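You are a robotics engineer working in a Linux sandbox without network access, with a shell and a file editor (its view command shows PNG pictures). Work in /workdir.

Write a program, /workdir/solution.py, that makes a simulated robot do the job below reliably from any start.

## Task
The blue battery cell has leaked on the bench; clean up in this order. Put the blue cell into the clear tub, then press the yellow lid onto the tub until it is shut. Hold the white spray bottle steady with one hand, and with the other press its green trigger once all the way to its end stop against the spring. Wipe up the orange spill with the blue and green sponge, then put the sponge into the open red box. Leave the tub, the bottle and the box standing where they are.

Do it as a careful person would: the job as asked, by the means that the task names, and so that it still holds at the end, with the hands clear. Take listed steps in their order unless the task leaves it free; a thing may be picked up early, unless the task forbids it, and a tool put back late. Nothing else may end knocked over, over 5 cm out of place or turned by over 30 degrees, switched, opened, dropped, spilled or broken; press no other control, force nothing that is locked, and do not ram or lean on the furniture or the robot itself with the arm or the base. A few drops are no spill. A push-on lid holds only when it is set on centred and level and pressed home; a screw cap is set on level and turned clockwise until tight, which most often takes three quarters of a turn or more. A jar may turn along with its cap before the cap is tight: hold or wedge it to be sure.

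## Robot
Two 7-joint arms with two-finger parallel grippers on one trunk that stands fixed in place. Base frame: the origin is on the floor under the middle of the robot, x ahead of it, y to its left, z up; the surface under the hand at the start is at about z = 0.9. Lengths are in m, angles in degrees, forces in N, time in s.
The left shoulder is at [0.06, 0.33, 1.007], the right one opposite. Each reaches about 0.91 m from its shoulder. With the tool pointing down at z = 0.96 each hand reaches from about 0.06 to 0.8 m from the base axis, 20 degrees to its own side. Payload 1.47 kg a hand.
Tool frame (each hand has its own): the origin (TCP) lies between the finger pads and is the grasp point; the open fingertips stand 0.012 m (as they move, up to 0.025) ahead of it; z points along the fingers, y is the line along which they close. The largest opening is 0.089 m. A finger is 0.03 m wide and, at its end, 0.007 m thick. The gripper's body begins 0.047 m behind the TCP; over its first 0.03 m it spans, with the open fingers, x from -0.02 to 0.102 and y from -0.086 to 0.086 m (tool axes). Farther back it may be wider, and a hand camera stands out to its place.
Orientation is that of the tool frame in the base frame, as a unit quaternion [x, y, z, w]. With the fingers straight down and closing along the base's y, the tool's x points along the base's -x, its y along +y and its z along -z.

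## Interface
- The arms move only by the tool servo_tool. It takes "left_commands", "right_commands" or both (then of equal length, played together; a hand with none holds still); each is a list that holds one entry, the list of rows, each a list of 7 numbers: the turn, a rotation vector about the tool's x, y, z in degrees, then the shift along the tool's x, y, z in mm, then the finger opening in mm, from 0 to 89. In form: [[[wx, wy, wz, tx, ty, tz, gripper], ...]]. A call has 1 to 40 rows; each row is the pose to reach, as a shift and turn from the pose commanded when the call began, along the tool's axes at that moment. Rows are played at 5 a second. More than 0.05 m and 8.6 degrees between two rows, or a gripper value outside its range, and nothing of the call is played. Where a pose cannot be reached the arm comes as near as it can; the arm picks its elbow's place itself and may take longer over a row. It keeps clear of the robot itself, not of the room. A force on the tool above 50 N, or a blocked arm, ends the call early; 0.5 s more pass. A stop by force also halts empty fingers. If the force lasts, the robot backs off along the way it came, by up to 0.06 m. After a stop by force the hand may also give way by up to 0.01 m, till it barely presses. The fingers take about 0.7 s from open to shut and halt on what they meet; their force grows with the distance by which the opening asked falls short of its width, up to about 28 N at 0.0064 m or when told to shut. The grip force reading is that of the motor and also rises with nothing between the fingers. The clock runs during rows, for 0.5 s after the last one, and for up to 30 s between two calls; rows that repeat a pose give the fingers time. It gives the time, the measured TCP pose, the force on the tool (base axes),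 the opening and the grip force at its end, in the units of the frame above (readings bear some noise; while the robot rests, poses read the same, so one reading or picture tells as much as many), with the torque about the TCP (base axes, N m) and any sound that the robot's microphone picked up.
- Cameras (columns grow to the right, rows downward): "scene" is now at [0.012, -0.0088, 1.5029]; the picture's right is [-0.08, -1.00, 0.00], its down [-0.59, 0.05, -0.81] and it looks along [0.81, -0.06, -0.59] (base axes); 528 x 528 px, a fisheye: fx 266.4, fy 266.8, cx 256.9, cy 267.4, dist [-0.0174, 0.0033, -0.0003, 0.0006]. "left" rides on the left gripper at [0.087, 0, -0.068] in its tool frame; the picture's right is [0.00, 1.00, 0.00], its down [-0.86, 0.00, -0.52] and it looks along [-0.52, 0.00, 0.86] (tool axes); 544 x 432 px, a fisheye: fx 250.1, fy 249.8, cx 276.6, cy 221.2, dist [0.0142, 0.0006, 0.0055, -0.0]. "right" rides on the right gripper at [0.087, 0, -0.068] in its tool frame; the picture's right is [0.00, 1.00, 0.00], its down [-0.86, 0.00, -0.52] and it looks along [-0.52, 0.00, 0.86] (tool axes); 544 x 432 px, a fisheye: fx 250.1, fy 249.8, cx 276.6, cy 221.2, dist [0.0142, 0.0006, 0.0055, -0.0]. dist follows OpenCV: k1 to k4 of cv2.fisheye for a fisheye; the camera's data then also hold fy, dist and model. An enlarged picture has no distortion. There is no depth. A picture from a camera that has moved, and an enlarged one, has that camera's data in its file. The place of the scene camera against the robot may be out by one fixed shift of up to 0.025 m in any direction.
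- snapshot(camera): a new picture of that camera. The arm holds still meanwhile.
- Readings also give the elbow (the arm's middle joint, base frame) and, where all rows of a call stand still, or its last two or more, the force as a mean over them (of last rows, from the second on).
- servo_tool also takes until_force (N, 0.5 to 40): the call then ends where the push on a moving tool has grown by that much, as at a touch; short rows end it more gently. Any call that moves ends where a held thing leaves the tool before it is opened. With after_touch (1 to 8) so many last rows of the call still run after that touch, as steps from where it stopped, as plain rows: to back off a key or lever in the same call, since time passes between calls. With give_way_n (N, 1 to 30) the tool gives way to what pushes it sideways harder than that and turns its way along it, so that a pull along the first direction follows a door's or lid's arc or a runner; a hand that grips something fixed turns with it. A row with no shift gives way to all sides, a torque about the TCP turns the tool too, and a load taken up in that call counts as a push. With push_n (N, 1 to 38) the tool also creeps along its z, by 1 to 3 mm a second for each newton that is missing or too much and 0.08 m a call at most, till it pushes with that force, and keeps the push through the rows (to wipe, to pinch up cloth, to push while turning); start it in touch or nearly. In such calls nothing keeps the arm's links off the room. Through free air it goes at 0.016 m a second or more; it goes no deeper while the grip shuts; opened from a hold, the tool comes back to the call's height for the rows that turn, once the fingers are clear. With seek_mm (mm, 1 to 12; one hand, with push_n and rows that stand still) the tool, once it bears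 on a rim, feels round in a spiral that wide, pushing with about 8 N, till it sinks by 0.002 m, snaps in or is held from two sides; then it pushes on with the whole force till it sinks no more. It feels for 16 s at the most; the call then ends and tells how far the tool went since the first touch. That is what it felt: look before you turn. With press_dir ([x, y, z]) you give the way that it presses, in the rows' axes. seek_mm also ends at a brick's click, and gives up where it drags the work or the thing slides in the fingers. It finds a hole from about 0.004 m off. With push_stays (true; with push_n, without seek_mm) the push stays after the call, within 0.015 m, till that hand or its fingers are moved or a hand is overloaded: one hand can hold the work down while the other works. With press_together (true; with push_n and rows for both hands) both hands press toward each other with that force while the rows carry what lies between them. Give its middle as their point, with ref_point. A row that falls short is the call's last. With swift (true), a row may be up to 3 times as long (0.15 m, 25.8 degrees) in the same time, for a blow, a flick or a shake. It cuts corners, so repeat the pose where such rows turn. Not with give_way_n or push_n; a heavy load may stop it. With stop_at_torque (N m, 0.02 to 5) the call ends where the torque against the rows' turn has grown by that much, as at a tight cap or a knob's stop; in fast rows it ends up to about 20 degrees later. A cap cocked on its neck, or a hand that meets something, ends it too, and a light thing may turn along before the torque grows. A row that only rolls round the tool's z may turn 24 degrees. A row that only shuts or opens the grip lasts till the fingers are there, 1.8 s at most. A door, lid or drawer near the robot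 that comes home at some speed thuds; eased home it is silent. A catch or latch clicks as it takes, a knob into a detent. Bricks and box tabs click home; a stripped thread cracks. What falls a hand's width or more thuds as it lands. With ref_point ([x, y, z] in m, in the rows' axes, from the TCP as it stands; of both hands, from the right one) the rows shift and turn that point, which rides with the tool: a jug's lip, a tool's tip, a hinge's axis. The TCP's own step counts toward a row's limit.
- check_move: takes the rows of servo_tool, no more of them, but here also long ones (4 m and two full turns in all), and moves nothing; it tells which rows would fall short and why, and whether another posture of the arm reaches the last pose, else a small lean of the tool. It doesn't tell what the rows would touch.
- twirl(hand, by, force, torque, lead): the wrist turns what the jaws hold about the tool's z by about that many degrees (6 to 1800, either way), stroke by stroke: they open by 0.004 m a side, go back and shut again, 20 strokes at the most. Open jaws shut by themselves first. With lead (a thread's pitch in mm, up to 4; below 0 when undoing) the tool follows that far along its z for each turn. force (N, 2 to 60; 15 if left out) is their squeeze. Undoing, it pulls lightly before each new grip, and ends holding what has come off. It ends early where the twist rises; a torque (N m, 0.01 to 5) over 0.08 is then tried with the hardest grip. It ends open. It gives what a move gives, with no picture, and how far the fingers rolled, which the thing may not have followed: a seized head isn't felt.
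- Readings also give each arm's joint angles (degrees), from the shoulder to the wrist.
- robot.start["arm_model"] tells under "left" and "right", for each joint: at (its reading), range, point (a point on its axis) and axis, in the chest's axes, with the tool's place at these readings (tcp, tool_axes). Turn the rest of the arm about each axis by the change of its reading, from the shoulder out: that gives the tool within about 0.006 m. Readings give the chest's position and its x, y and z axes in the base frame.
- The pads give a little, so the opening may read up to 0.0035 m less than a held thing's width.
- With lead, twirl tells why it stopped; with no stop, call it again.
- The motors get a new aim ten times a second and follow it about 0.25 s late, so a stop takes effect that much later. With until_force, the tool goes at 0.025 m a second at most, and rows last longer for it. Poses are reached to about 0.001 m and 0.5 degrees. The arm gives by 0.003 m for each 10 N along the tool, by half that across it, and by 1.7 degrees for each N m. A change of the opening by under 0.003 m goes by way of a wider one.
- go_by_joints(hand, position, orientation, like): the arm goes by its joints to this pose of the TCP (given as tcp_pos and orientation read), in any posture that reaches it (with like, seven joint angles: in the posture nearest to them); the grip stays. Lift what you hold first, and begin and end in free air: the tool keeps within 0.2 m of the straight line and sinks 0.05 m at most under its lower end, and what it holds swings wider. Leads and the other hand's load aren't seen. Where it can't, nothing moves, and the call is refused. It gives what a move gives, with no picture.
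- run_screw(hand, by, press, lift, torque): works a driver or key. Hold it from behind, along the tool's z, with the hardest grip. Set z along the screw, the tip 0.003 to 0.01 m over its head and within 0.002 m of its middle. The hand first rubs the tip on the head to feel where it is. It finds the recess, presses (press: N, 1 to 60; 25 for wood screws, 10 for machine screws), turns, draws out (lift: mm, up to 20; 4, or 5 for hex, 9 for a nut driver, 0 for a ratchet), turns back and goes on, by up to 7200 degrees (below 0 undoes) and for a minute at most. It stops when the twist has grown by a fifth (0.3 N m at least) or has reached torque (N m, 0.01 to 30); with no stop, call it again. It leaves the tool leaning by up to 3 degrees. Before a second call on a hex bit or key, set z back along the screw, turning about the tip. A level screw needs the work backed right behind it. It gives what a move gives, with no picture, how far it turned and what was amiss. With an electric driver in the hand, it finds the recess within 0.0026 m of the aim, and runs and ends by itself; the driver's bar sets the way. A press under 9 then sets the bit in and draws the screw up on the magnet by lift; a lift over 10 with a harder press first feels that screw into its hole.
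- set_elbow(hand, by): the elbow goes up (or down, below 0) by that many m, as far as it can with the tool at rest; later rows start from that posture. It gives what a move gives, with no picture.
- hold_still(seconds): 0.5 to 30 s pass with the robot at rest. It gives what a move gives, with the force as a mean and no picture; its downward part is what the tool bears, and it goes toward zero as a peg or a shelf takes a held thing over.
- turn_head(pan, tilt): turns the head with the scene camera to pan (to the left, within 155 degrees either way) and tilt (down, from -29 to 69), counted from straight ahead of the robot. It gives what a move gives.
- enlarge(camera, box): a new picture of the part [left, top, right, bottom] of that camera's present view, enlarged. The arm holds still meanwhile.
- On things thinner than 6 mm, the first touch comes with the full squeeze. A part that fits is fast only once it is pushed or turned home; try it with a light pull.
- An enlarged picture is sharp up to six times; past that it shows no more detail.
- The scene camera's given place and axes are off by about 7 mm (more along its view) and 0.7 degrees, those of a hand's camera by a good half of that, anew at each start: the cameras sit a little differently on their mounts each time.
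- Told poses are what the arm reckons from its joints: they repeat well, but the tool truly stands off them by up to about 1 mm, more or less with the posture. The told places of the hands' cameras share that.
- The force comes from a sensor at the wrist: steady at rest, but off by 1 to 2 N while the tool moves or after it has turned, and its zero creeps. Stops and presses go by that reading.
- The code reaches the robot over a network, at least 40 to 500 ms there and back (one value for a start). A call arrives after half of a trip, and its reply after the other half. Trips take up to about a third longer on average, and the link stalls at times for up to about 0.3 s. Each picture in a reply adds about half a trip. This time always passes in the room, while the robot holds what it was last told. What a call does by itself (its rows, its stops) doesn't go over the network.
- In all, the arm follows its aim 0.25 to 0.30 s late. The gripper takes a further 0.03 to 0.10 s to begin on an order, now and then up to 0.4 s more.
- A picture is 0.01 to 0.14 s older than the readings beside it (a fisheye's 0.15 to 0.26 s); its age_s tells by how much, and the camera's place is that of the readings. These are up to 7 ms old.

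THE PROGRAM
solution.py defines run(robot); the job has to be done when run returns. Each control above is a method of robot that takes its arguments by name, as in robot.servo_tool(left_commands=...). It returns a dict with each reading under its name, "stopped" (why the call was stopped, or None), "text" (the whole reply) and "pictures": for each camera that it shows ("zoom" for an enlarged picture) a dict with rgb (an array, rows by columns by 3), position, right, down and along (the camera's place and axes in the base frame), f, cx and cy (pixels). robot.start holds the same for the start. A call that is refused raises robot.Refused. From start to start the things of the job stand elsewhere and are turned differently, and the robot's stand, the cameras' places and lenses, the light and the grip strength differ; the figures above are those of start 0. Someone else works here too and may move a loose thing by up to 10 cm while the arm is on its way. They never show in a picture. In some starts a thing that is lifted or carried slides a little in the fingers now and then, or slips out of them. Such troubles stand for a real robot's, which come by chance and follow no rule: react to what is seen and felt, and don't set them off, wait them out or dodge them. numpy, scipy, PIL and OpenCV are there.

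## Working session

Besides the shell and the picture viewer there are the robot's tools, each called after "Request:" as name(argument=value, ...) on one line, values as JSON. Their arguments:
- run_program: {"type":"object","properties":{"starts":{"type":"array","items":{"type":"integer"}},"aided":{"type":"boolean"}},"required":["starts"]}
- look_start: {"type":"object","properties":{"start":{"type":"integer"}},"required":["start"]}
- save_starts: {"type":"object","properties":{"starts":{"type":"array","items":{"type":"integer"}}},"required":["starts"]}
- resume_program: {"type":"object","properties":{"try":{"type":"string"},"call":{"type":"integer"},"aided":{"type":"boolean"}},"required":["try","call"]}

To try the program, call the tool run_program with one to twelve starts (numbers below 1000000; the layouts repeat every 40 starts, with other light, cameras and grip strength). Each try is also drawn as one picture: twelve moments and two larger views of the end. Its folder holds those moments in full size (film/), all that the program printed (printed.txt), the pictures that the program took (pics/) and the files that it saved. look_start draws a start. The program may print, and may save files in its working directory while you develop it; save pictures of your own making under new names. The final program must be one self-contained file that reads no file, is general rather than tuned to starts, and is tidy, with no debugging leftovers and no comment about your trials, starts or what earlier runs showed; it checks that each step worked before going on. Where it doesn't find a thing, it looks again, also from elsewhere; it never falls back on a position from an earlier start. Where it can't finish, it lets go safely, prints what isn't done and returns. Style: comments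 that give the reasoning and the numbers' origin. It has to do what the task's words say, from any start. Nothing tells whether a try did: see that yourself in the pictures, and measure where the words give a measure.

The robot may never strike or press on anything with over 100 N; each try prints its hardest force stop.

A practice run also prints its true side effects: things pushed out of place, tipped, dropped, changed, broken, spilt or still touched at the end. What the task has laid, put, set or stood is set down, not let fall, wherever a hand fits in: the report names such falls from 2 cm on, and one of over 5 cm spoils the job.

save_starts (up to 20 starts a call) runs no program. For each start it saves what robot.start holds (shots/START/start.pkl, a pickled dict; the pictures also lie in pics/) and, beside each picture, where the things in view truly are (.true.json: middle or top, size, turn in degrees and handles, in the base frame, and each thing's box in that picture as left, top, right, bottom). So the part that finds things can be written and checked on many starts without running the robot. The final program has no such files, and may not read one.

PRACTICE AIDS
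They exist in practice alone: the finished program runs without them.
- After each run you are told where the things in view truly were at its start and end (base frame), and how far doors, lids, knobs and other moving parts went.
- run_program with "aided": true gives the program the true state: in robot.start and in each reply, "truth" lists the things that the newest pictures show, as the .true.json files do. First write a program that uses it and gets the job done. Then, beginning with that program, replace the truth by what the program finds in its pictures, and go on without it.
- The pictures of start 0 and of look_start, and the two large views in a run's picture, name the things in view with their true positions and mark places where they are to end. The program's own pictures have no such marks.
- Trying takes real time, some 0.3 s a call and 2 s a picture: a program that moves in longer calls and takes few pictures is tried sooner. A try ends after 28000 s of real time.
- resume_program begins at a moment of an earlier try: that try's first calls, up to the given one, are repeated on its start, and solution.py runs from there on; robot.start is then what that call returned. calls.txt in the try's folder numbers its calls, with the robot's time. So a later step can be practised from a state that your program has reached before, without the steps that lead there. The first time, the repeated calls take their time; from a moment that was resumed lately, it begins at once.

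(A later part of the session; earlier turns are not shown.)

```bash
cd /workdir; cat src/p30_rig.py src/p40_things.py src/p45_bench.py src/p50_view.py
```

```text
# ---------------------------------------------------------------- driving the robot

class Rig:
    """The robot's controls, in base-frame poses, with the latest readings."""

    def __init__(self, robot):
        self.robot, self.state = robot, robot.start
        chest = np.array(robot.start["chest position"])
        self.arms = {h: Arm(robot.start["arm_model"][h], chest) for h in HANDS}
        self.opening = {h: min(0.089, robot.start[h + "_grip_width"]) for h in HANDS}
        self.aim = {h: self.pose(h) for h in HANDS}      # rows count from the commanded pose

    def call(self, name, **arguments):
        try:
            reply = getattr(self.robot, name)(**arguments)
        except self.robot.Refused as refusal:
            raise Refusal(f"{name} was refused: {refusal}") from None
        if "left_tcp_pos" in reply:
            self.state = reply
        return reply

    def pose(self, hand):
        return (np.array(self.state[hand + "_tcp_pos"]),
                Rotation.from_quat(self.state[hand + "_orientation"]).as_matrix())

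    def joints(self, hand):
        return np.array(self.state[hand + "_joint angles"])

    def force(self, hand):
        return np.array(self.state[hand + "_force"])

    def width(self, hand):
        return self.state[hand + "_grip_width"]

    def rows(self, poses, **options):
        """Plays up to 40 poses (place, axes, opening) per hand; tells why the call was stopped, if it was."""
        for hand, run in poses.items():
            p0, R0 = self.aim[hand]
            options[hand + "_commands"] = [[[*Rotation.from_matrix(R0.T @ R).as_rotvec(degrees=True).tolist(),
                                             *(1000 * R0.T @ (p - p0)).tolist(), float(np.clip(1000 * g, 0, 89))] for p, R, g in run]]
        reply = self.call("servo_tool", **options)
        for hand, run in poses.items():
            self.opening[hand] = run[-1][2]
            # After a stop or a row that fell short the robot counts from where the hand is.
            self.aim[hand] = self.pose(hand) if reply["stopped"] or "out of reach" in reply["text"] else run[-1][:2]
        return reply["stopped"]

    def glide(self, hand, *stops, opening=None, speed=0.15, rest=0, **options):
        """Straight moves through places or (place, axes), at five rows a second."""
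        p0, R0 = self.aim[hand]
        opening = self.opening[hand] if opening is None else opening
        poses = []
        for stop in stops:
            p1, R1 = stop if isinstance(stop, tuple) else (stop, R0)
            swing = Rotation.from_matrix(R0.T @ R1).as_rotvec()
            n = int(max(np.linalg.norm(p1 - p0) * 5 / speed, np.degrees(np.linalg.norm(swing)) / 7)) + 1
            poses += [(p0 + s * (p1 - p0), R0 @ Rotation.from_rotvec(s * swing).as_matrix(), opening)
                      for s in np.arange(1, n + 1) / n]
            p0, R0 = p1, R1
        poses += [(p0, R0, opening)] * rest
        for first in range(0, len(poses), 40):
            stopped = self.rows({hand: poses[first:first + 40]}, **options)
            if stopped:
                return stopped
        return None

    def move(self, hand, *stops, **options):
        """A glide that is expected to meet nothing."""
        stopped = self.glide(hand, *stops, **options)
        if stopped:
            raise Trouble(stopped)

    def fingers(self, hand, opening):
        """Sets the opening and waits for the fingers; gives the width that they came to."""
        self.rows({hand: [(*self.aim[hand], opening)]})
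        return self.width(hand)

    def settle(self, hand, q):
        """Takes up a nearby posture that leaves the tool where it is, if the robot will."""
        p, R = self.arms[hand].pose(q)
        try:
            stopped = self.call("go_by_joints", hand=hand, position=p.tolist(), like=q.tolist(),
                                orientation=Rotation.from_matrix(R).as_quat().tolist())["stopped"]
        except Refusal:
            return
        self.aim[hand] = self.pose(hand)
        if stopped:
            raise Trouble(stopped)

# ---------------------------------------------------------------- the things

BENCH = 0.9                 # height of the bench top, as given with the task
LID_RADIUS, LID_HEIGHT = 0.053, 0.0095
TUB_RADIUS, TUB_HEIGHT = 0.049, 0.082
SHUT_HEIGHT = 0.086         # the lid's top when it is home
SPONGE_HALF = np.array([0.048, 0.033, 0.016])
FLOOR = 0.003               # thickness of the tub's and the box's floor
BOX_HINGE = np.array([0.0, 0.053, 0.062]), turn(0, 75)      # its lid stands open by 105 degrees

# Coloured parts of each thing in its own axes, measured on the things. The cell and the sponge,
# which may come to lie another way up, count from their middle, the others from their foot.
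# The bottle counts from under its neck, with x toward the trigger.
PARTS = {
    "cell": [("blue", drum(0.009, 0.032))] + [("metal", drum(0.009, (z - 0.0003, z + 0.0003))) for z in (-0.0323, 0.0323)],
    "tub": [("clear", drum(TUB_RADIUS, (0, TUB_HEIGHT), wall=0.003))],
    "lid": [("yellow", drum(LID_RADIUS, (0, LID_HEIGHT)))],
    "sponge": [("blue", block(0.047, 0.032, (-0.016, 0.007), 0.008)), ("green", block(0.047, 0.032, (0.007, 0.016), 0.008))],
    "box": [("red", block(0.075, 0.050, (0, 0.060), wall=0.003)),
            ("red", block(0.077, (0, 0.104), (-0.004, 0)).moved(*BOX_HINGE)),
            ("metal", block(0.040, (0.050, 0.100), (-0.030, -0.004)).moved(*BOX_HINGE))],
    "bottle": [("label", block(0.051, 0.029, (0, 0.115), 0.024)), ("white", block(0.041, 0.026, (0.115, 0.145), 0.022)),
               ("white", block(0.027, 0.020, (0.145, 0.170), 0.019)), ("white", drum(0.014, (0.170, 0.208))),
               ("green", drum(0.016, (0.208, 0.228))), ("green", drum(0.0105, (0.228, 0.240))),
               ("white", block((-0.041, 0.046), 0.012, (0.240, 0.271))), ("white", block((-0.041, -0.02), 0.012, (0.228, 0.240))),
               ("green", block((0.046, 0.060), 0.008, (0.251, 0.268))), ("green", block((0.037, 0.046), 0.007, (0.197, 0.245)))],
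}


def balls(xs, ys, zs, radius):
    return np.column_stack([*grid(xs, ys, zs), np.full(len(xs) * len(ys) * len(zs), radius)])


def ring(radius, z=0.0, count=72):
    return radius * heading(np.arange(count) * 360 / count) + z * UP


# Spheres that fill the things. A squeezed sponge spreads at its ends, so its corners get 2 mm more.
FILLING = {
    "bottle": np.vstack([balls([-0.022, 0.022], [0], [0.03, 0.07, 0.11], 0.03), balls([0], [0], [0.145], 0.03),
                         balls([0], [0], [0.185, 0.215], 0.016), balls([-0.026, 0, 0.026, 0.045], [0], [0.255], 0.016)]),
    "cell": balls([0], [0], np.linspace(-0.024, 0.024, 4), 0.0095),
    "lid": np.column_stack([np.vstack([ring(0.048, 0.005, 24), ring(0.025, 0.005, 8)]), np.full(32, 0.005)]),
    "sponge": np.vstack([balls([-0.032, 0, 0.032], [-0.017, 0.017], [0], 0.016),
                         balls([-0.043, 0.043], [-0.028, 0, 0.028], [-0.011, 0.011], 0.005)]),
}


class Thing:
    """A thing of the job at a place, with its axes."""

    def __init__(self, name, p, R):
        self.name, self.p, self.R = name, np.asarray(p, float), R
        self.views = []      # the close looks that it was placed by

    def parts(self):
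        return [(colour, solid.moved(self.p, self.R)) for colour, solid in PARTS[self.name]]

    def solids(self):
        return [solid for _, solid in self.parts()]

    def filling(self, spare=0.0):
        return placed(FILLING[self.name], self.p, self.R) + (0, 0, 0, spare)

    def middle(self):
        return self.p + {"bottle": 0.22, "tub": TUB_HEIGHT, "box": 0.06}.get(self.name, 0.0) * UP

    def turned(self, yaw):
        """The thing's axes after turns about the vertical."""
        return turn(2, yaw) @ self.R


class Bench:
    """The bench top: a rectangle with its middle, its axes and its half sides."""

    def __init__(self, middle, yaw, half):
        self.p, self.R, self.half = at_height(middle, BENCH), turn(2, yaw), np.asarray(half, float)

    def inside(self, P):
        """How far points lie within the nearest edge."""
        return (self.half - np.abs((P - self.p) @ self.R)[..., :2]).min(-1)

    def edge_spots(self, inset, p):
        """Spots along all edges, that far inside and every 4 cm from those nearest to p, and the
        azimuth that leads inward from each."""
        spots, inward = [], []
        for axis, side in ((0, -1), (0, 1), (1, -1), (1, 1)):
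            out, length = side * self.R[:, axis], self.half[1 - axis] - 0.08
            for t in np.arange(((p - self.p) @ self.R[:, 1 - axis] + length) % 0.04 - length, length, 0.04):
                spots.append(self.p + (self.half[axis] - inset) * out + t * self.R[:, 1 - axis])
                inward.append(azimuth(-out))
        return np.array(spots), np.array(inward)

    def outward(self, p):
        """The way to the edge that is nearest to p."""
        local = ((p - self.p) @ self.R)[:2]
        axis = (self.half - np.abs(local)).argmin()
        return np.sign(local[axis]) * self.R[:, axis]

    def solids(self):
        """The top, 4 cm thick, and the frame and drawers under it, which stand 2 cm back."""
        x, y = self.half
        return [solid.moved(self.p, self.R) for solid in (block(x, y, (-0.04, 0)), block(x - 0.02, y, (-BENCH, -0.04)))]

# ---------------------------------------------------------------- pictures

# Hue, its tolerance (degrees) and half the saturation of each colour, with the bench made grey.
# The tolerances shut out the lime cells in the tray and the teal of the analyser.
COLOURS = {"red": (2, 13, 0.35), "orange": (28, 10, 0.24), "yellow": (52, 13, 0.25),
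           "green": (128, 26, 0.20), "blue": (218, 12, 0.24)}


def sight_spheres(opening):
    """Spheres that cover all that a hand hides; its camera is left out."""
    spheres = hand_spheres(opening)[:-2]
    return np.vstack([spheres, spheres[:20] * (0, 1, 1, 1)]) + (0, 0, 0, 0.006)


class View:
    """A hand camera's picture: where points show in it, and its layers. These are the brightness,
    how much each pixel has of each colour, and "free", which is 0 where the picture tells nothing."""

    def __init__(self, picture, tool_pose, mount):
        self.tool = tool_pose
        self.p = np.array(picture["position"]) + tool_pose[1] @ mount
        self.R = np.column_stack([picture["right"], picture["down"], picture["along"]])
        self.focal, self.centre = np.array([picture["f"], picture["fy"]]), np.array([picture["cx"], picture["cy"]])
        self.bulge = [*picture["dist"][::-1], 1.0]
        # Most of what a camera sees here is grey, so the median tint is the camera's own.
        rgb = picture["rgb"].astype(np.float32)
        plain = rgb[(rgb.min(-1) > 50) & (rgb.max(-1) < 250)]
        rgb /= (np.median(plain / plain.mean(-1, keepdims=True), 0) * np.percentile(plain.mean(-1), 60)).astype(np.float32)
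        hue, saturation, value = cv2.split(cv2.cvtColor(rgb, cv2.COLOR_RGB2HSV))
        # The hue of black is noise, and that of overexposed white is the tint's opposite.
        saturation *= np.clip(value / 0.3, 0, 1) * np.clip((250 - picture["rgb"].min(-1).astype(np.float32)) / 40, 0, 1)
        self.layers = {name: np.clip((wide - np.abs(wrap(hue - middle))) / 5 + 0.5, 0, 1) * np.clip(1.5 * saturation / half - 1, 0, 1)
                       for name, (middle, wide, half) in COLOURS.items()}
        grey = rgb.mean(-1)
        slope = np.hypot(*np.gradient(blur(grey, 1)))      # an edge is what stands out from the grain
        self.layers.update(grey=grey, tint=saturation, edge=slope ** 2 / (slope ** 2 + 4 * np.median(slope[value > 0.5]) ** 2))
        self.layers["free"] = np.ones_like(grey)

    def without(self, *spheres):
        """This view less what the spheres hide, and less the lens's rim beyond 60 degrees."""
        spheres, (rows, columns) = np.vstack([NO_LOAD, *spheres]), self.layers["free"].shape
        rays = self.rays(np.dstack(np.meshgrid(np.arange(1.5, columns, 4), np.arange(1.5, rows, 4))))
        toward = spheres[:, :3] - self.p
        blocked = rays @ toward.T > np.sqrt(np.maximum((toward ** 2).sum(-1) - spheres[:, 3] ** 2, 0))
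        free = ~blocked.any(-1) & (rays @ self.R[:, 2] > 0.5)
        view = copy.copy(self)
        view.layers = dict(self.layers, free=np.minimum(self.layers["free"], cv2.resize(free.astype(np.float32), (columns, rows))))
        return view

    def project(self, P):
        d = (P - self.p) @ self.R
        aside = np.hypot(d[..., 0], d[..., 1]) + 1e-9
        angle = np.arctan2(aside, d[..., 2])
        return self.centre + self.focal * d[..., :2] * (angle * np.polyval(self.bulge, angle ** 2) / aside)[..., None]

    def rays(self, pixels):
        xy = (pixels - self.centre) / self.focal
        angle = bent = np.linalg.norm(xy, axis=-1, keepdims=True) + 1e-9
        for _ in range(4):
            angle = bent / np.polyval(self.bulge, angle ** 2)
        return np.concatenate([xy * np.sin(angle) / bent, np.cos(angle)], -1) @ self.R.T

    def sample(self, P, *names):
        """Layers at a sheet of points, (rows, columns, 3); 0 beyond the picture."""
        where = self.project(P).astype(np.float32)
        return [cv2.remap(self.layers[name], where, None, cv2.INTER_LINEAR) for name in names]

    def blobs(self, colour):
        """Downward lines of sight to the largest patches of a colour."""
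        _, _, stats, centres = cv2.connectedComponentsWithStats((self.layers[colour] * self.layers["free"] > 0.5).astype(np.uint8))
        order = 1 + np.argsort(-stats[1:, cv2.CC_STAT_AREA])[:25]
        rays = self.rays(centres[order[stats[order, cv2.CC_STAT_AREA] > 10]])
        return rays[rays[:, 2] < -0.1]


def sheet(middle, half, step):
    """A level square of points, x along its rows' index and y along its columns'."""
    ticks = np.arange(-round(half / step), round(half / step) + 1) * step
    return middle + np.dstack([*np.meshgrid(ticks, ticks, indexing="ij"), np.zeros((len(ticks),) * 2)])


def blur(image, sigma):
    return cv2.GaussianBlur(image, (0, 0), sigma)


def climb(score, start, steps):
    """The best point near the start, by grids of seven points a side with these steps."""
    best = np.array(start, float)
    for step in steps:
        near = best + np.column_stack(grid(*[np.arange(-3, 4)] * len(best))) * step
        best = near[score(near).argmax()]
    return best


# Edges that outline an open finger for its camera, in mm of tool axes: both ends and the way outward.
FINGER_EDGES = [((14.5, 47, 11), (14.5, 52, 11), (0, 0, 1)), ((14.5, 52.5, 9), (14.5, 52.5, -3), (0, 1, 0)),
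                ((11, 44.5, 10), (-11, 44.5, 10), (0, -1, 0)), ((-14, 44.5, 7), (-14, 44.5, -17), (0, -1, 0))]


def mount_error(views):
    """How far a hand's camera truly stands from its given place, in tool axes: the shift that puts
    the outline of the open fingers where its views show it. The brightest of all views has the
    black fingers against a bright ground."""
    p, R = views[0].tool
    views[0].layers["bright"] = blur(np.minimum(np.max([view.layers["grey"] for view in views], 0), 0.9), 1)
    edges = [(np.linspace(a, b, 6) * (1, side, 1), np.tile(out, (6, 1)) * (1, side, 1)) for a, b, out in FINGER_EDGES for side in (1, -1)]
    points, out = (np.vstack(column) / 1000 for column in zip(*edges))

    def contrast(shifts):
        outside, inside = (views[0].sample(p + (points + side * out - shifts[:, None]) @ R.T, "bright")[0] for side in (1, -1))
        return (outside - inside).mean(1)

    return climb(contrast, np.zeros(3), (0.003, 0.001, 0.0005, 0.0002))
```

```bash
cd /workdir; cat src/p52_find.py src/p54_tub.py src/p56_room.py src/p62_survey.py
```

```text
# ---------------------------------------------------------------- finding the coloured things

PATCH = 112                         # side of the small pictures in which things are fitted
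ON_BENCH, ANY_WAY = [0, 1, 5], [0, 1, 2, 3, 4, 5]     # what may vary: shifts along x, y, z, turns about them


def coloured(thing):
    """The middle of the thing's coloured parts and the radius that they fill."""
    points = np.vstack([solid.outline() for colour, solid in thing.parts() if colour in COLOURS])
    middle = (points.min(0) + points.max(0)) / 2
    return middle, np.linalg.norm(points - middle, axis=1).max()


class Patch:
    """The surroundings of a thing in one view, as a pinhole camera aimed at it would show them."""

    def __init__(self, view, thing):
        middle, radius = coloured(thing)
        self.p, ahead = view.p, unit(middle - view.p)
        right = unit(np.cross(view.R[:, 1], ahead))
        self.R = np.column_stack([right, np.cross(ahead, right), ahead])
        spread = np.tan(np.arcsin(min(0.85, (1.15 * radius + 0.02) / np.linalg.norm(middle - view.p))))
        self.focal = PATCH / 2 / spread
        self.detail = view.focal[0] / self.focal      # true pixels per pixel of the patch
        ticks = (np.arange(PATCH) - PATCH / 2) / self.focal
        self.colours = sorted({colour for colour, _ in PARTS[thing.name] if colour in COLOURS})
        self.free, red, *layers = view.sample(view.p + np.dstack([*np.meshgrid(ticks, ticks), np.ones((PATCH, PATCH))]) @ self.R.T,
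                                              "free", "red", *self.colours)
        if thing.name != "box":      # its open lid may hide the thing
            self.free *= 1 - cv2.dilate(red, np.ones((3, 3)))
        self.seen = np.array(layers) * self.free

    def paint(self, parts):
        """What the layers would be, given the parts' colours, solids and outlines; far parts are painted first."""
        canvas = np.zeros((2 * PATCH, 2 * PATCH), np.uint8)
        for colour, _, outline in sorted(parts, key=lambda part: -part[1].distance(self.p)):
            d = (outline - self.p) @ self.R
            corners = 2 * (d[:, :2] / np.maximum(d[:, 2:], 0.02) * self.focal + PATCH / 2) + 0.5
            cv2.fillConvexPoly(canvas, cv2.convexHull((16 * corners).round().astype(np.int32)),
                               self.colours.index(colour) + 1 if colour in self.colours else 0, shift=4)
        return self.free * [cv2.resize((canvas == i + 1).astype(np.float32), (PATCH, PATCH)) for i in range(len(self.colours))]


def painted(thing, patches):
    parts = [(colour, solid, solid.outline()) for colour, solid in thing.parts()]
    return [patch.paint(parts) for patch in patches]


def patches_of(thing, views):
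    """Patches of the views that have the thing within their 62 degrees, or nearly."""
    return [Patch(view, thing) for view in views if unit(thing.middle() - view.p) @ view.R[:, 2] > 0.4]


def match(thing, views):
    """How well the thing, so placed, agrees with the views, from 0 to 1: the overlap of its colours
    with those seen in and closely round it. A thing that hardly shows gets little."""
    patches = patches_of(thing, views)
    both = either = 0.0
    for patch, drawn in zip(patches, painted(thing, patches)):
        near = blur(drawn.max(0), 3) > 0.05
        both += patch.detail * np.minimum(drawn, patch.seen).sum()
        either += patch.detail * (np.maximum(drawn, patch.seen) * near).sum()
    return both / (either + 20 * len(views) ** 0.5)


def fit(thing, views, freedom, blurs=(5, 3, 2, 1, 1), axes=np.eye(3)):
    """Moves the thing, within its freedom along and about the axes, till it looks as in the views:
    Gauss-Newton steps on ever less blurred pictures. What the views leave open stays as it was."""
    patches = [patch for patch in patches_of(thing, views) if patch.free.any()]
    size = coloured(thing)[1]

    def moved(by):
        step = np.zeros(6)
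        step[freedom] = by
        return Thing(thing.name, thing.p + axes @ step[:3], Rotation.from_rotvec(axes @ step[3:] / size).as_matrix() @ thing.R)

    for sigma in blurs if patches else ():
        nudge = 0.012 * size * (1 + sigma)
        drawn, *nudged = (painted(moved(by), patches) for by in np.vstack([np.zeros(len(freedom)), nudge * np.eye(len(freedom))]))
        normal, pull = 20 / size ** 2 * np.eye(len(freedom)), 0.0
        for i, patch in enumerate(patches):
            for c, seen in enumerate(patch.seen):
                slopes = np.array([blur(other[i][c] - drawn[i][c], sigma).ravel() for other in nudged]) / nudge
                miss = blur(seen - drawn[i][c], sigma).ravel()
                normal, pull = normal + patch.detail * slopes @ slopes.T, pull + patch.detail * slopes @ miss
        thing = moved(np.clip(np.linalg.solve(normal, pull), -0.3 * size, 0.3 * size))
    return thing


def resting(name):
    """The ways a thing can lie: the height of its origin over the bench, its axes, and how likely
    that way is. The first is the usual one."""
    def turns(R, period):
        return turn(2, np.arange(0, period, 30)) @ R

    ways = {"lid": [(0, [np.eye(3)]), (SHUT_HEIGHT - LID_HEIGHT, [np.eye(3)])],
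            "cell": [(0.0325, [np.eye(3)]), (0.009, turns(turn(1, 90), 180))],
            "sponge": [(0.016, turns(np.eye(3), 180)), (0.016, turns(turn(0, 180), 180)),
                       (0.033, turns(turn(0, 90), 360)), (0.048, turns(turn(1, 90), 360))]}
    return [(z, R, 0.9 if i else 1.0) for i, (z, axes) in enumerate(ways.get(name, [(0, turns(np.eye(3), 360))])) for R in axes]


def freedom_of(thing):
    return [0, 1] if thing.name == "lid" or thing.name == "cell" and standing(thing) else ON_BENCH


def search(name, views, prior):
    """Tries the thing, lying in every way, with each of its parts on each patch of that part's
    colour. prior(places) tells how likely places are. Gives the best fit and its match."""
    colours, centres = zip(*[(colour, solid.centre) for colour, solid in PARTS[name] if colour in COLOURS])
    z, axes, usual = (np.array(column) for column in zip(*resting(name)))
    offsets = np.array(centres) @ np.swapaxes(axes, 1, 2)
    guesses = {}
    for view in views:
        for colour in set(colours):
            way, part = (index.astype(int) for index in grid(range(len(z)), np.nonzero(np.array(colours) == colour)[0]))
            for ray in view.blobs(colour):
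                places = view.p + ray * ((BENCH + z[way] + offsets[way, part, 2] - view.p[2]) / ray[2])[:, None] - offsets[way, part]
                weight = prior(places) * usual[way]
                # A quick vote first: in how many views do the parts' middles fall on their colours?
                votes = weight * sum(other.sample((places + offsets[way, k])[None], colours[k])[0][0]
                                     for k in range(len(colours)) for other in views)
                for i in np.argsort(-votes)[:16]:
                    if votes[i] > 0:
                        guesses.setdefault((*(places[i] / 0.012).round(), way[i]), (Thing(name, places[i], axes[way[i]]), weight[i]))
    for keep, blurs in ((8, (7, 5, 3)), (3, (5, 3, 2, 1, 1)), (1, ())):
        likely = sorted(guesses.values(), key=lambda guess: -match(guess[0], views) * guess[1])[:keep]
        guesses = {i: (fit(thing, views, freedom_of(thing), blurs), weight) for i, (thing, weight) in enumerate(likely)}
    return (guesses[0][0], match(guesses[0][0], views)) if guesses else (None, 0.0)

# ---------------------------------------------------------------- finding the tub

# The tub has no colour of its own, but three level circles show: radius, height, and weight.
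# They are its rim, its label's upper edge and its foot.
TUB_CIRCLES = [(0.048, TUB_HEIGHT, 1.0), (0.047, 0.070, 0.3), (0.0428, 0.003, 1.0)]


def find_tub(views, middle, half, step, prior):
    """The place within a square where edges run best along the tub's circles, and the share of
    the circles that they cover. Doubled angles make an edge count whichever side is brighter."""
    places = sheet(at_height(middle, BENCH), half + 0.055, step)
    offsets = sheet(np.zeros(3), 0.055, step)
    twice = 2 * np.radians(azimuth(offsets))
    score, shown = 0.0, 0.0
    for radius, z, weight in TUB_CIRCLES:
        band = np.exp(-0.5 * ((np.linalg.norm(offsets, axis=-1) - radius) / (0.0005 + 0.7 * step)) ** 2)
        cosine = sine = seen = 0.0
        for view in views:
            grey, edge, free, tint = view.sample(places + z * UP, "grey", "edge", "free", "tint")
            slopes = np.gradient(blur(grey, max(0.8, 0.001 / step)))
            angle, edge = 2 * np.arctan2(slopes[1], slopes[0]), edge * free * (blur(tint, 0.002 / step) < 0.15)
            cosine, sine, seen = cosine + edge * np.cos(angle), sine + edge * np.sin(angle), seen + free
        band *= weight / band.sum()
        score += cv2.filter2D(cosine, -1, band * np.cos(twice)) + cv2.filter2D(sine, -1, band * np.sin(twice))
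        shown += cv2.filter2D(seen, -1, band)
    score /= np.maximum(shown, 0.6 * len(views) * sum(weight for *_, weight in TUB_CIRCLES))
    best = np.unravel_index((score * prior(places) * (np.abs(places - middle)[..., :2].max(-1) <= half)).argmax(), score.shape)
    return Thing("tub", places[best], np.eye(3)), float(score[best])

# ---------------------------------------------------------------- the bench, its fixtures and the spill

def edge_points(views):
    """Places of the edges that three pictures from nearby viewpoints show. Each pixel of the first
    is tried at all distances from 0.2 to 2 m, a pixel of parallax apart, against the other two.
    Also gives the places where lines of sight pass through the bench's plane to something lower."""
    for view in views:
        view.layers["detail"] = np.tanh(8 * (blur(view.layers["grey"], 0.7) - blur(view.layers["grey"], 3)))
    own = views[0].layers
    rows, columns = own["grey"].shape
    rays = views[0].rays(np.dstack(np.meshgrid(np.arange(0, columns, 2), np.arange(0, rows, 2))))
    step, misses = 0.06, []
    for nearness in np.arange(0.5, 5, step):
        (a, free_a), (b, free_b) = (view.sample(views[0].p + rays / nearness, "detail", "free") for view in views[1:])
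        miss = blur(np.abs(a - own["detail"][::2, ::2]) + np.abs(b - own["detail"][::2, ::2]), 1.5)
        misses.append(np.where(free_a * free_b > 0.5, miss, 0.55))      # what is hidden might match, too
    misses = np.array(misses)
    best = misses[1:-1].argmin(0) + 1
    before, least, after = (np.take_along_axis(misses, best[None] + k, 0)[0] for k in (-1, 0, 1))
    rival = np.where(np.abs(np.arange(len(misses))[:, None, None] - best) > 2, misses, 9).min(0)
    sure = (least < 0.6 * rival) & (own["free"][::2, ::2] > 0.5)
    # A match counts where its neighbours agree, and only on the edge itself, not in its halo.
    agree = sum(np.roll(sure, k, (0, 1)) & (np.abs(np.roll(best, k, (0, 1)) - best) < 2) for k in zip(*np.mgrid[-2:3, -2:3].reshape(2, -1)))
    slope = np.hypot(*np.gradient(blur(own["grey"], 1)))
    sure &= (agree > 12) & (slope > np.maximum(0.015, 0.6 * cv2.dilate(slope, np.ones((7, 7)))))[::2, ::2]
    nearness = 0.5 + step * (best + (before - after) / (2 * np.maximum(before, after) - 2 * least + 1e-6))
    # The distance is unsure by 15 mm at 1 m, growing with its square. Taking the far end of that
    # sinks marks on the bench into it.
    distance = 1 / nearness[sure, None]
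    points = views[0].p + rays[sure] * (distance + 0.015 * distance ** 2)
    down = rays[sure][points[:, 2] < BENCH - 0.12]
    return points[distance[:, 0] < 0.9], views[0].p + down * (BENCH - views[0].p[2]) / down[:, 2:]


class Fixtures:
    """Whatever else stands about, as columns under the points seen on it, in a grid of 1 cm."""
    LOW, CELLS = np.array([-0.3, -1.3, BENCH - 0.04]), np.array([160, 260, 64])

    def __init__(self, points):
        count = np.histogramdd(100 * (points[points[:, 2] > BENCH + 0.012] - self.LOW), [np.arange(n + 1) for n in self.CELLS])[0]
        filled = (count > 0) & (27 * ndimage.uniform_filter(count, 3) > 4.5)      # lone points are mismatches
        filled = np.maximum.accumulate(filled[..., ::-1], -1)[..., ::-1]
        self.field = ndimage.distance_transform_edt(~filled, 0.01) if filled.any() else np.ones(self.CELLS)

    def distance(self, P):
        cells = 100 * (P.reshape(-1, 3) - self.LOW) - 0.5
        return ndimage.map_coordinates(self.field, cells.T, order=1, mode="nearest").reshape(P.shape[:-1])


def edge_contrast(views, lines, out, apart):
    """How much brighter it is just inside each line of points than outside. A camera beyond the
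    line also sees the bench's side, whose lower edge misleads, so it counts for little."""
    steps = shown = 0.0
    for view in views:
        (inner, free), (outer, also) = (view.sample(lines + side * apart * out, "grey", "free") for side in (-1, 1))
        weight = free * also * np.where(((view.p - lines) * out).sum(-1) < 0, 1.0, 0.25)
        steps += (weight * np.clip(np.log((inner + 0.1) / (outer + 0.1)), -0.1, 0.3)).sum(-1)
        shown += weight.sum(-1)
    return steps / np.maximum(shown, 0.25 * len(views) * lines.shape[-2])


def find_bench(views, points, gaps):
    """The rectangle round the points, and short of the gaps, whose sides stand out best against the darker floor."""
    def side(az):
        out, along = heading(az), heading(az + 90)
        depths = (points @ out).max() + np.arange(0.01, 0.8, 0.005)
        span = np.linspace((points @ along).min() - 0.1, (points @ along).max() + 0.1, 60)
        contrast = edge_contrast(views, depths[:, None, None] * out + span[:, None] * along + BENCH * UP, out, 0.005)
        contrast -= 0.003 * np.searchsorted(np.sort(gaps[(gaps @ along > span[0]) & (gaps @ along < span[-1]) & (gaps @ out > depths[0])] @ out), depths)
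        return contrast.max(), depths[contrast.argmax()]

    yaw = max(np.arange(0, 90, 0.5), key=lambda yaw: sum(side(yaw + az)[0] ** 2 for az in (0, 90, 180, 270)))
    high, low = np.reshape([side(yaw + az)[1] for az in (0, 90, 180, 270)], (2, 2))
    return Bench(turn(2, yaw)[:2, :2] @ (high - low) / 2, yaw, (high + low) / 2)


def refine_edge(bench, view, p):
    """Shifts the bench so that its edge nearest to p lies where this close view shows it, if it does."""
    out, shifts = bench.outward(p), np.arange(-0.025, 0.025, 0.001)
    line = at_height(p, BENCH) + bench.inside(p) * out + np.linspace(-0.14, 0.14, 57)[:, None] * np.cross(UP, out)
    contrast = edge_contrast([view], line + shifts[:, None, None] * out, out, 0.002)
    if contrast.max() > 0.1:
        bench.p = bench.p + np.median(shifts[contrast > 0.9 * contrast.max()]) * out


def find_spill(views, middle, half, step):
    """The points of a square on the bench that are orange in most of the views that show them.
    Gaps of 12 mm are filled, since a glare may lie on the liquid."""
    places = sheet(at_height(middle, BENCH), half, step)
    orange, free = np.swapaxes([view.sample(places, "orange", "free") for view in views], 0, 1)
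    wet = (orange * free).sum(0) > 0.45 * np.maximum(free.sum(0), 0.5 * len(views))
    return places, ndimage.binary_fill_holes(wet | ndimage.binary_closing(wet, iterations=round(0.006 / step)))

# ---------------------------------------------------------------- looking over the bench

def scan(job, hand, cameras, R, cost):
    """Takes a hand's camera to the best of these places and gives three pictures from there,
    7 cm apart in a triangle, so that an edge of any direction shows its distance."""
    places, corners = cameras - R @ CAMERA, ring(0.04, 0, 3)
    found = job.plan.reach(hand, [(places + corner, R) for corner in corners], job.rig.opening[hand], cost, job.load(hand))
    i = job.go(hand, found, "to a lookout")
    views = [job.view(hand)]
    for corner in corners[1::-1]:
        job.rig.move(hand, (places[i] + corner, R[i]))
        views.append(job.view(hand))
    return views


def near_lookout(job, hand, drift):
    """Fingers down, half a metre over the near edge: this shows the near half of the bench."""
    x, y, az = grid((0.28, 0.22, 0.16), (0.3, 0.36), (0, -15, 15))
    cameras = np.column_stack([x, y * (1 if hand == "left" else -1), 0 * x + BENCH + 0.5]) + drift
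    return scan(job, hand, cameras, tool(az), np.abs(az) / 30 + 5 * (y - x))


def far_lookout(job, hand, middle):
    """Camera on top and as far out as the arm goes, to one side of the middle: the far half."""
    ahead, aside, tilt, az = grid(np.arange(-0.3, 0.11, 0.05), (0.28, 0.2, 0.1), (30, 40, 50), (0, -20, 20))
    way = azimuth(middle)
    cameras = at_height(middle, BENCH + 0.48) + ahead[:, None] * heading(way) + aside[:, None] * heading(way + (90 if hand == "left" else -90))
    return scan(job, hand, cameras, tool(way + az, tilt, 180), tilt / 40 + np.abs(az) / 40 - 8 * (ahead + aside))


def look_round(job):
    """Each hand's pictures from its near and its far lookout. Every further round looks from
    places 8 cm off in a new direction, so what was hidden may show."""
    drift = 0.08 * heading(140 * job.rounds) * (job.rounds > 0)
    job.rounds += 1
    views = {hand: near_lookout(job, hand, drift) for hand in sorted(HANDS, key=lambda h: -abs(job.rig.pose(h)[0][1]))}
    if job.bench is None:
        find_things(job, ("box", "lid", "sponge"), [own[0] for own in views.values()])
    middle = np.mean([thing.p for thing in job.things.values()] or [(0.55, 0, BENCH)], 0) + drift
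    for hand in sorted(HANDS, key=lambda h: np.linalg.norm(middle - job.rig.arms[h].shoulder)):
        views[hand] += far_lookout(job, hand, middle)
    return views


def find_things(job, names, views):
    """Notes those of the named things that show anywhere in the views. The things of one job lie
    together, so a place 0.8 m from the others counts half; that rules out look-alikes in the room."""
    for name in names:
        middle = np.mean([thing.p for thing in job.things.values()] or [(0.55, 0, BENCH)], 0)
        job.find(name, views, middle, 1.0, lambda places: 1 / (1 + ((places - middle) ** 2).sum(-1) / 0.8 ** 2))


def survey(job):
    """Finds the bench, the things, the spill, and everything else that stands in the way."""
    for hand in HANDS:
        job.rig.fingers(hand, OPEN)
    own = look_round(job)
    for hand, views in own.items():
        error = mount_error(views)
        job.mount[hand] = job.mount[hand] + error
        for view in views:
            view.p = view.p + view.tool[1] @ error
    triples = [views[k:k + 3] for views in own.values() for k in (0, 3)]
    points, gaps = (np.vstack(column) for column in zip(*map(edge_points, triples)))
    views = [triple[0] for triple in triples]
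    job.things, job.bench, job.plan.obstacles = Things(), None, {"bench": job.plan.obstacles["bench"]}
    find_things(job, ("box", "lid", "sponge"), views)
    job.bench = find_bench(views, np.array([job.things[name].p for name in ("box", "lid", *job.things)]), gaps)
    find_things(job, ("sponge", "bottle", "cell", "tub"), views)
    # What was seen within 2 cm of a thing is that thing; near a shoulder it is the arm.
    room = job.plan.room(np.column_stack([points, 0 * points[:, 0]])[:, None], ("bench",))
    apart = np.min([np.linalg.norm(points - arm.shoulder, axis=1) for arm in job.rig.arms.values()], 0)
    job.plan.obstacles.update(bench=job.bench.solids(), fixtures=[Fixtures(points[(room > 0.02) & (apart > 0.17)])])
    places, wet = find_spill(views, job.bench.p, 0.8, 0.004)
    patches, _ = ndimage.label(wet & (job.bench.inside(places) > 0))
    sizes = np.bincount(patches[patches > 0], minlength=1)
    missing = [name for name in PARTS if name not in job.things] + ["spill"] * int(sizes.max() < 20)
    if missing:
        raise Trouble("not found: " + ", ".join(missing))
    job.spill = places[patches == sizes.argmax()]
```

```bash
cd /workdir; cat src/p60_job.py src/p90_main.py
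```

```text
# ---------------------------------------------------------------- looking, going, picking, putting

CAMERA = np.array([0.087, 0.0, -0.068])     # a hand's camera in its tool axes
OPEN = 0.089
# The least match that counts as a find: about two thirds of what each thing gets in plain sight.
ENOUGH = {"box": 0.55, "lid": 0.55, "sponge": 0.5, "bottle": 0.42, "cell": 0.4, "tub": 0.24}


class Things(dict):
    def __missing__(self, name):
        raise Trouble(f"the {name} has not been found")


class Job:
    """What the robot knows of the bench, and the moves that all steps share."""

    def __init__(self, robot):
        self.rig = Rig(robot)
        self.plan = Planner(self.rig)
        self.mount = {hand: np.zeros(3) for hand in HANDS}
        self.things, self.bench, self.spill = Things(), None, None
        self.rounds, self.sprayed, self.bottle_home = 0, False, None
        self.held = dict.fromkeys(HANDS)      # per hand: the thing, in tool axes
        self.rest = {}
        # Till the bench has been seen, the hands stay over anything as tall as the bottle.
        self.plan.obstacles["bench"] = [block((0.2, 2), 2, (0, BENCH + 0.28))]

    def note(self, thing):
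        self.things[thing.name] = thing
        self.plan.obstacles[thing.name] = thing.solids()

    def load(self, hand):
        return self.held[hand].filling() if self.held[hand] else NO_LOAD

    def holder(self, name):
        return next((hand for hand in HANDS if self.held[hand] and self.held[hand].name == name), None)

    def holds(self, hand):
        """The cell and the lid keep the fingers apart; the sponge, which gives, shows as 3 to 5 N of grip force."""
        name = self.held[hand].name
        low, high = {"cell": (0.012, 0.024), "lid": (0.004, 0.013), "sponge": (0.008, 0.065)}[name]
        return low < self.rig.width(hand) < high and self.rig.state[hand + "_finger_force"] > 1.0

    def check_hold(self, hand):
        if not self.holds(hand):
            raise Trouble(f"the {self.held[hand].name} is not in the fingers")

    def back_off(self, hand):
        """Takes a hand 6 cm up or back, whichever way has more room, unless it is in the open."""
        arm, (p, R) = self.rig.arms[hand], self.rig.pose(hand)
        ways = unit([UP, -R[:, 2], UP - R[:, 2], UP + unit(arm.shoulder - p)])
        steps = p + np.array([0, 0.02, 0.04, 0.06])[:, None, None] * ways
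        room = self.plan.hand_room(steps, np.broadcast_to(R, steps.shape + (3,)), self.rig.opening[hand], self.load(hand))
        if room[0, 0] < 0.03:
            score = np.minimum(room, 0.04).sum(0) - (arm.spare_reach(steps[-1], R) < 0) * 0.03
            self.rig.glide(hand, steps[-1, score.argmax()], until_force=12)

    def swing(self, hand, goal):
        """Goes to a posture on the joints' straight line; tells whether the arm kept to it. The tool
        goes by rows, since over a distance go_by_joints may pick quite another posture. Rows let
        the elbow drift, so it is put right on the spot before it is 5 cm off or short of room."""
        rig, plan, arm = self.rig, self.plan, self.rig.arms[hand]
        line = np.linspace(rig.joints(hand), goal, int(np.abs(goal - rig.joints(hand)).max() / 5) + 2)[1:]
        other = plan.standing(OTHER[hand])
        while len(line):
            q, count = rig.joints(hand), 0
            for meant in line:
                q = arm.follow(q, *arm.pose(meant))[0]
                room, wanted = plan.arm_room(hand, np.array([q, meant]), other)
                if count and (plan.apart(hand, q, meant) > 0.05 or room < min(wanted, 0.02) - 0.005 or arm.slack(q) < 3):
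                    break
                count += 1
            rig.move(hand, *zip(*arm.pose(line[:count])), speed=0.24)
            meant, line = line[count - 1], line[count:]
            if plan.apart(hand, rig.joints(hand), meant) > 0.02:
                rig.settle(hand, meant)
            if plan.apart(hand, rig.joints(hand), meant) > 0.06 or np.linalg.norm(rig.pose(hand)[0] - arm.pose(meant)[0]) > 0.01:
                return False
        return True

    def go(self, hand, found, what):
        """Goes to the last posture of the first of the found runs to which there is a way; gives
        that run's candidate. Where the arm strays from the way, it is planned anew from there."""
        for _, candidate, postures in found:
            for _ in range(3):
                way = self.plan.way(hand, postures[-1], self.load(hand), self.bench, [run[0] for *_, run in self.parking(hand)])
                if way is None:
                    break
                if all(self.swing(hand, q) for q in way):
                    return candidate
        raise Trouble(f"the {hand} hand finds no way {what}")

    def parking(self, hand):
        """Postures of an arm drawn back to its own side, out of the other's way."""
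        if not self.rest.get(hand):
            side = 1 if hand == "left" else -1
            x, y, az = grid((0.16, 0.22, 0.28), (0.38, 0.44, 0.50), (-30, 0, 30, 60))
            places = np.column_stack([x, side * y, 0 * x + BENCH + 0.42])
            self.rest[hand] = self.plan.reach(hand, [(places, tool(side * az))], OPEN, 3 * (x - y), other=None)
        return self.rest[hand]

    def park(self, hand):
        if not any(self.plan.apart(hand, self.rig.joints(hand), postures[0]) < 0.06 for _, _, postures in self.parking(hand)):
            self.go(hand, self.parking(hand), "to its parking place")

    def alone(self, hand, poses, opening, cost=0.0, keep=1, **options):
        """Plans for one arm as if the other were parked."""
        other = self.plan.body(OTHER[hand], first(self.parking(OTHER[hand]), "parking place")[2][0], OPEN)
        return self.plan.reach(hand, poses, opening, cost, other=np.concatenate(other), keep=keep, **options)

    def nearer(self, p):
        return min(HANDS, key=lambda hand: np.linalg.norm(p - self.rig.arms[hand].shoulder))

    def view(self, hand):
        """A picture of a hand's camera. Pictures are a quarter of a second old, hence the pause."""
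        self.rig.call("hold_still", seconds=0.5)
        picture = self.rig.call("snapshot", camera=hand)["pictures"][hand]
        (p, R), other = self.rig.pose(hand), OTHER[hand]
        return View(picture, (p, R), self.mount[hand]).without(
            *self.plan.body(other, self.rig.joints(other), self.rig.width(other)), *self.plan.body(hand, self.rig.joints(hand), OPEN)[:2],
            placed(np.vstack([sight_spheres(self.rig.width(hand)), self.load(hand) + (0, 0, 0, 0.008)]), p, R))

    def viewpoints(self, hand, target, name, slant, unlike):
        """Tool poses that set the camera 0.22 m from a point of the named thing, their costs, and the
        room that the hand needs. The point lies 20 degrees off the tool's z, or as far from a load;
        the fingers begin at 45. The view should have that slant and differ from those in unlike."""
        az, lean, roll = grid(np.arange(0, 360, 30), (1, 20, 35, 50, 65), np.arange(0, 360, 30))
        sight, load = tool(az, lean, roll), self.load(hand)
        aside = np.degrees(np.arctan2(CAMERA[0] - load[:, 0] - load[:, 3], load[:, 2] - CAMERA[2]))
        R = sight @ turn(1, np.clip(aside.min(initial=40) - 20, -8, 20))
        line = target - np.linspace(0.03, 0.22, 8)[:, None] * sight[:, None, :, 2]
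        hidden = self.plan.room(np.concatenate([line, np.full(line.shape[:2] + (1,), 0.015)], -1),
                                ("bench",) if name == "box" else ("bench", name)) < 0
        cost = ((lean - slant) / 30) ** 2 + 4.0 * hidden
        if name == "bottle":      # from behind, its white head hides the green parts
            cost += 6 * np.maximum(0, heading(az) @ self.things[name].R[:, 0] - 0.3)
        for view in unlike:
            cost += 6 * np.maximum(0, sight[:, :, 2] @ unit(target - view.p) - 0.65)
        # An empty hand gets room to open there.
        return [(line[:, -1] - R @ CAMERA, R)], cost, load if self.held[hand] else hand_spheres(OPEN)[:20] + (0, 0, 0, 0.008)

    def face(self, hand, target, name="", slant=0, unlike=()):
        """A close view of a point, by this hand unless the other one gets a clearly better one."""
        def price(h):
            poses, cost, load = self.viewpoints(h, target, name, slant, unlike)
            return cheapest(self.alone(h, poses, self.rig.opening[h], cost, load=load))

        own = price(hand)
        if own > 2 and price(OTHER[hand]) < own - 1.5:
            hand = OTHER[hand]
        poses, cost, load = self.viewpoints(hand, target, name, slant, unlike)
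        self.park(OTHER[hand])
        self.go(hand, self.plan.reach(hand, poses, self.rig.opening[hand], cost, load), "to a viewpoint")
        return self.view(hand)

    def unmixed(self, name, views):
        """The views less the other things, which may hide the named one or share its colours."""
        others = [self.things[other].filling(0.006) for other in FILLING if other != name and other in self.plan.obstacles]
        return [view.without(*others) for view in views]

    def find(self, name, views, middle, radius, likely=lambda places: 1.0):
        """Notes a thing if the views show it within that radius, on the bench and not inside
        anything else; tells whether they do."""
        def prior(places):
            free = np.linalg.norm((places - middle)[..., :2], axis=-1) < radius
            if self.bench:
                probes = np.concatenate([places + 0.012 * UP, 0 * places[..., :1]], -1)[..., None, :]
                free &= (self.bench.inside(places) > -0.01) & (self.plan.room(probes, ("bench", "cell", name)) > 0.004)
            return free * likely(places)

        views = self.unmixed(name, views)
        thing, quality = find_tub(views, middle, radius, 0.001 if radius < 0.2 else 0.003, prior) if name == "tub" else search(name, views, prior)
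        if quality > ENOUGH[name]:
            self.note(thing)
        return quality > ENOUGH[name]

    def spot(self, name, view):
        """Whether a close view shows a thing within 2 cm of where it was; if so, its place is corrected."""
        before = self.things[name]
        if name == "tub":
            return self.find(name, [view], before.p, 0.02)
        views = self.unmixed(name, [view])
        thing = fit(before, views, freedom_of(before))
        if match(thing, views) < ENOUGH[name] or np.linalg.norm(thing.p - before.p) > 0.02:
            return False
        if name in ("box", "bottle"):      # one view leaves their places open, so the last three count
            views += before.views[:2]
            thing = fit(thing, views, ON_BENCH)
            thing.views = views
        self.note(thing)
        return True

    def inspect(self, name, hand=None, slant=0, unlike=()):
        """Looks at a thing from close by, and gives the picture that shows it. Someone may have moved
        it by up to 10 cm; but a new place counts only if two views from different sides agree on it."""
        vain = []
        for _ in range(4):
            target = self.things[name].middle()
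            view = self.face(hand or self.nearer(target), target, name, max(slant, 25 * len(vain[:1])), [*unlike, *vain])
            if self.spot(name, view):
                return view
            vain.append(view)
            if len(vain) > 1 and self.find(name, vain[-2:], target, 0.125):
                vain = []
        raise Trouble(f"the {name} is not where it was")

    def approach(self, hand, name, runs, opening, skip):
        """runs(thing) offers runs of poses at a thing, and their costs. Goes to the last pose of
        the best and looks once more from there, since someone may have moved the thing meanwhile;
        gives the run as that look corrects it. If the thing does not show where it was, it is
        inspected anew; if it then turns out to have stayed, it was only hidden."""
        stayed = False
        for _ in range(4):
            self.park(OTHER[hand])
            before = self.things[name]
            poses, cost = runs(before)
            i = self.go(hand, self.plan.reach(hand, poses, opening, cost, self.load(hand), skip), f"to the {name}")
            if not self.spot(name, self.view(hand)) and not stayed:
                self.inspect(name, hand, 50 if name == "bottle" else 20)
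                stayed = np.linalg.norm(self.things[name].p - before.p) < 0.01
            elif np.trace(before.R.T @ self.things[name].R) > 2.95:      # turned by under 13 degrees
                return [(p[i], R[i]) for p, R in runs(self.things[name])[0]]
        raise Trouble(f"the {name} does not stay put")

    def take(self, hand, name, squeeze):
        """Shuts the fingers on a thing and notes how it lies in the hand."""
        thing, (p, R) = self.things[name], self.rig.pose(hand)
        self.rig.fingers(hand, squeeze)
        self.held[hand] = Thing(name, R.T @ (thing.p - p), R.T @ thing.R)
        del self.plan.obstacles[name]

    def let_go(self, hand, opening):
        """Opens the fingers and notes the thing where they leave it."""
        held, (p, R) = self.held[hand], self.rig.pose(hand)
        self.rig.fingers(hand, opening)
        self.held[hand] = None
        self.note(Thing(held.name, p + R @ held.p, R @ held.R))

    def lower(self, hand, p, force=2.0, beyond=0.006):
        """Goes straight down to where the hand or its load should touch; tells whether it did.
        A touch more than 15 mm too early is a mishap."""
        self.rig.move(hand, p + 0.015 * UP, until_force=6, rest=1)
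        return bool(self.rig.glide(hand, p - beyond * UP, speed=0.012, until_force=force))


def first(found, what):
    if not found:
        raise Trouble(f"there is no {what}")
    return found[0]


def cheapest(found):
    return found[0][0] if found else np.inf


def holding(held, p, R):
    """Tool poses that bring a held thing, given in tool axes, to the poses p, R."""
    R = R @ held.R.T
    return p - R @ held.p, R

# ---------------------------------------------------------------- the whole job

# Each step, and the things that are looked for anew when it has gone wrong.
STEPS = [("look over the bench", survey, ()),
         ("put the cell into the tub", tub_the_cell, ("tub", "cell")),
         ("shut the tub", shut_the_tub, ("lid", "tub")),
         ("spray once", spray, ("bottle",)),
         ("wipe up the spill", wipe, ("box", "sponge")),
         ("put the sponge into the box", box_the_sponge, ("box", "sponge"))]


def recover(job, names):
    """After a mishap: notes what the hands have lost, takes them clear and looks for these things anew."""
    job.rig.call("hold_still", seconds=1.0)
    for hand in HANDS:
        if job.held[hand] and not job.holds(hand):
            job.rig.fingers(hand, job.rig.width(hand) + 0.01)
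            job.held[hand] = None
        job.back_off(hand)
    if names:
        for hand in HANDS:
            job.park(hand)
        views = [view for own in look_round(job).values() for view in own[::3]]
        for name in names:
            if not job.holder(name) and not (name == "tub" and lid_on_tub(job)):
                find_things(job, [name], views)


def persist(job, what, step, names=()):
    """Tries a step up to five times; every step takes up the work from where things stand."""
    for attempt in range(5):
        try:
            if attempt:
                recover(job, names)
            return step(job) or True
        except Trouble as trouble:
            print(f"While trying to {what}: {trouble}")
    return False


def stand_clear(job):
    """Sets down whatever is still in a hand, and parks both."""
    for hand in HANDS:
        if job.held[hand]:
            set_down(job, hand)
        job.back_off(hand)
    for hand in HANDS:
        job.park(hand)


def run(robot):
    job = Job(robot)
    todo = list(STEPS)
    while todo and persist(job, *todo[0]):
        todo.pop(0)
    persist(job, "take the hands clear", stand_clear)
    print("Not done: " + "; ".join(what for what, *_ in todo) if todo else "All done.")
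```

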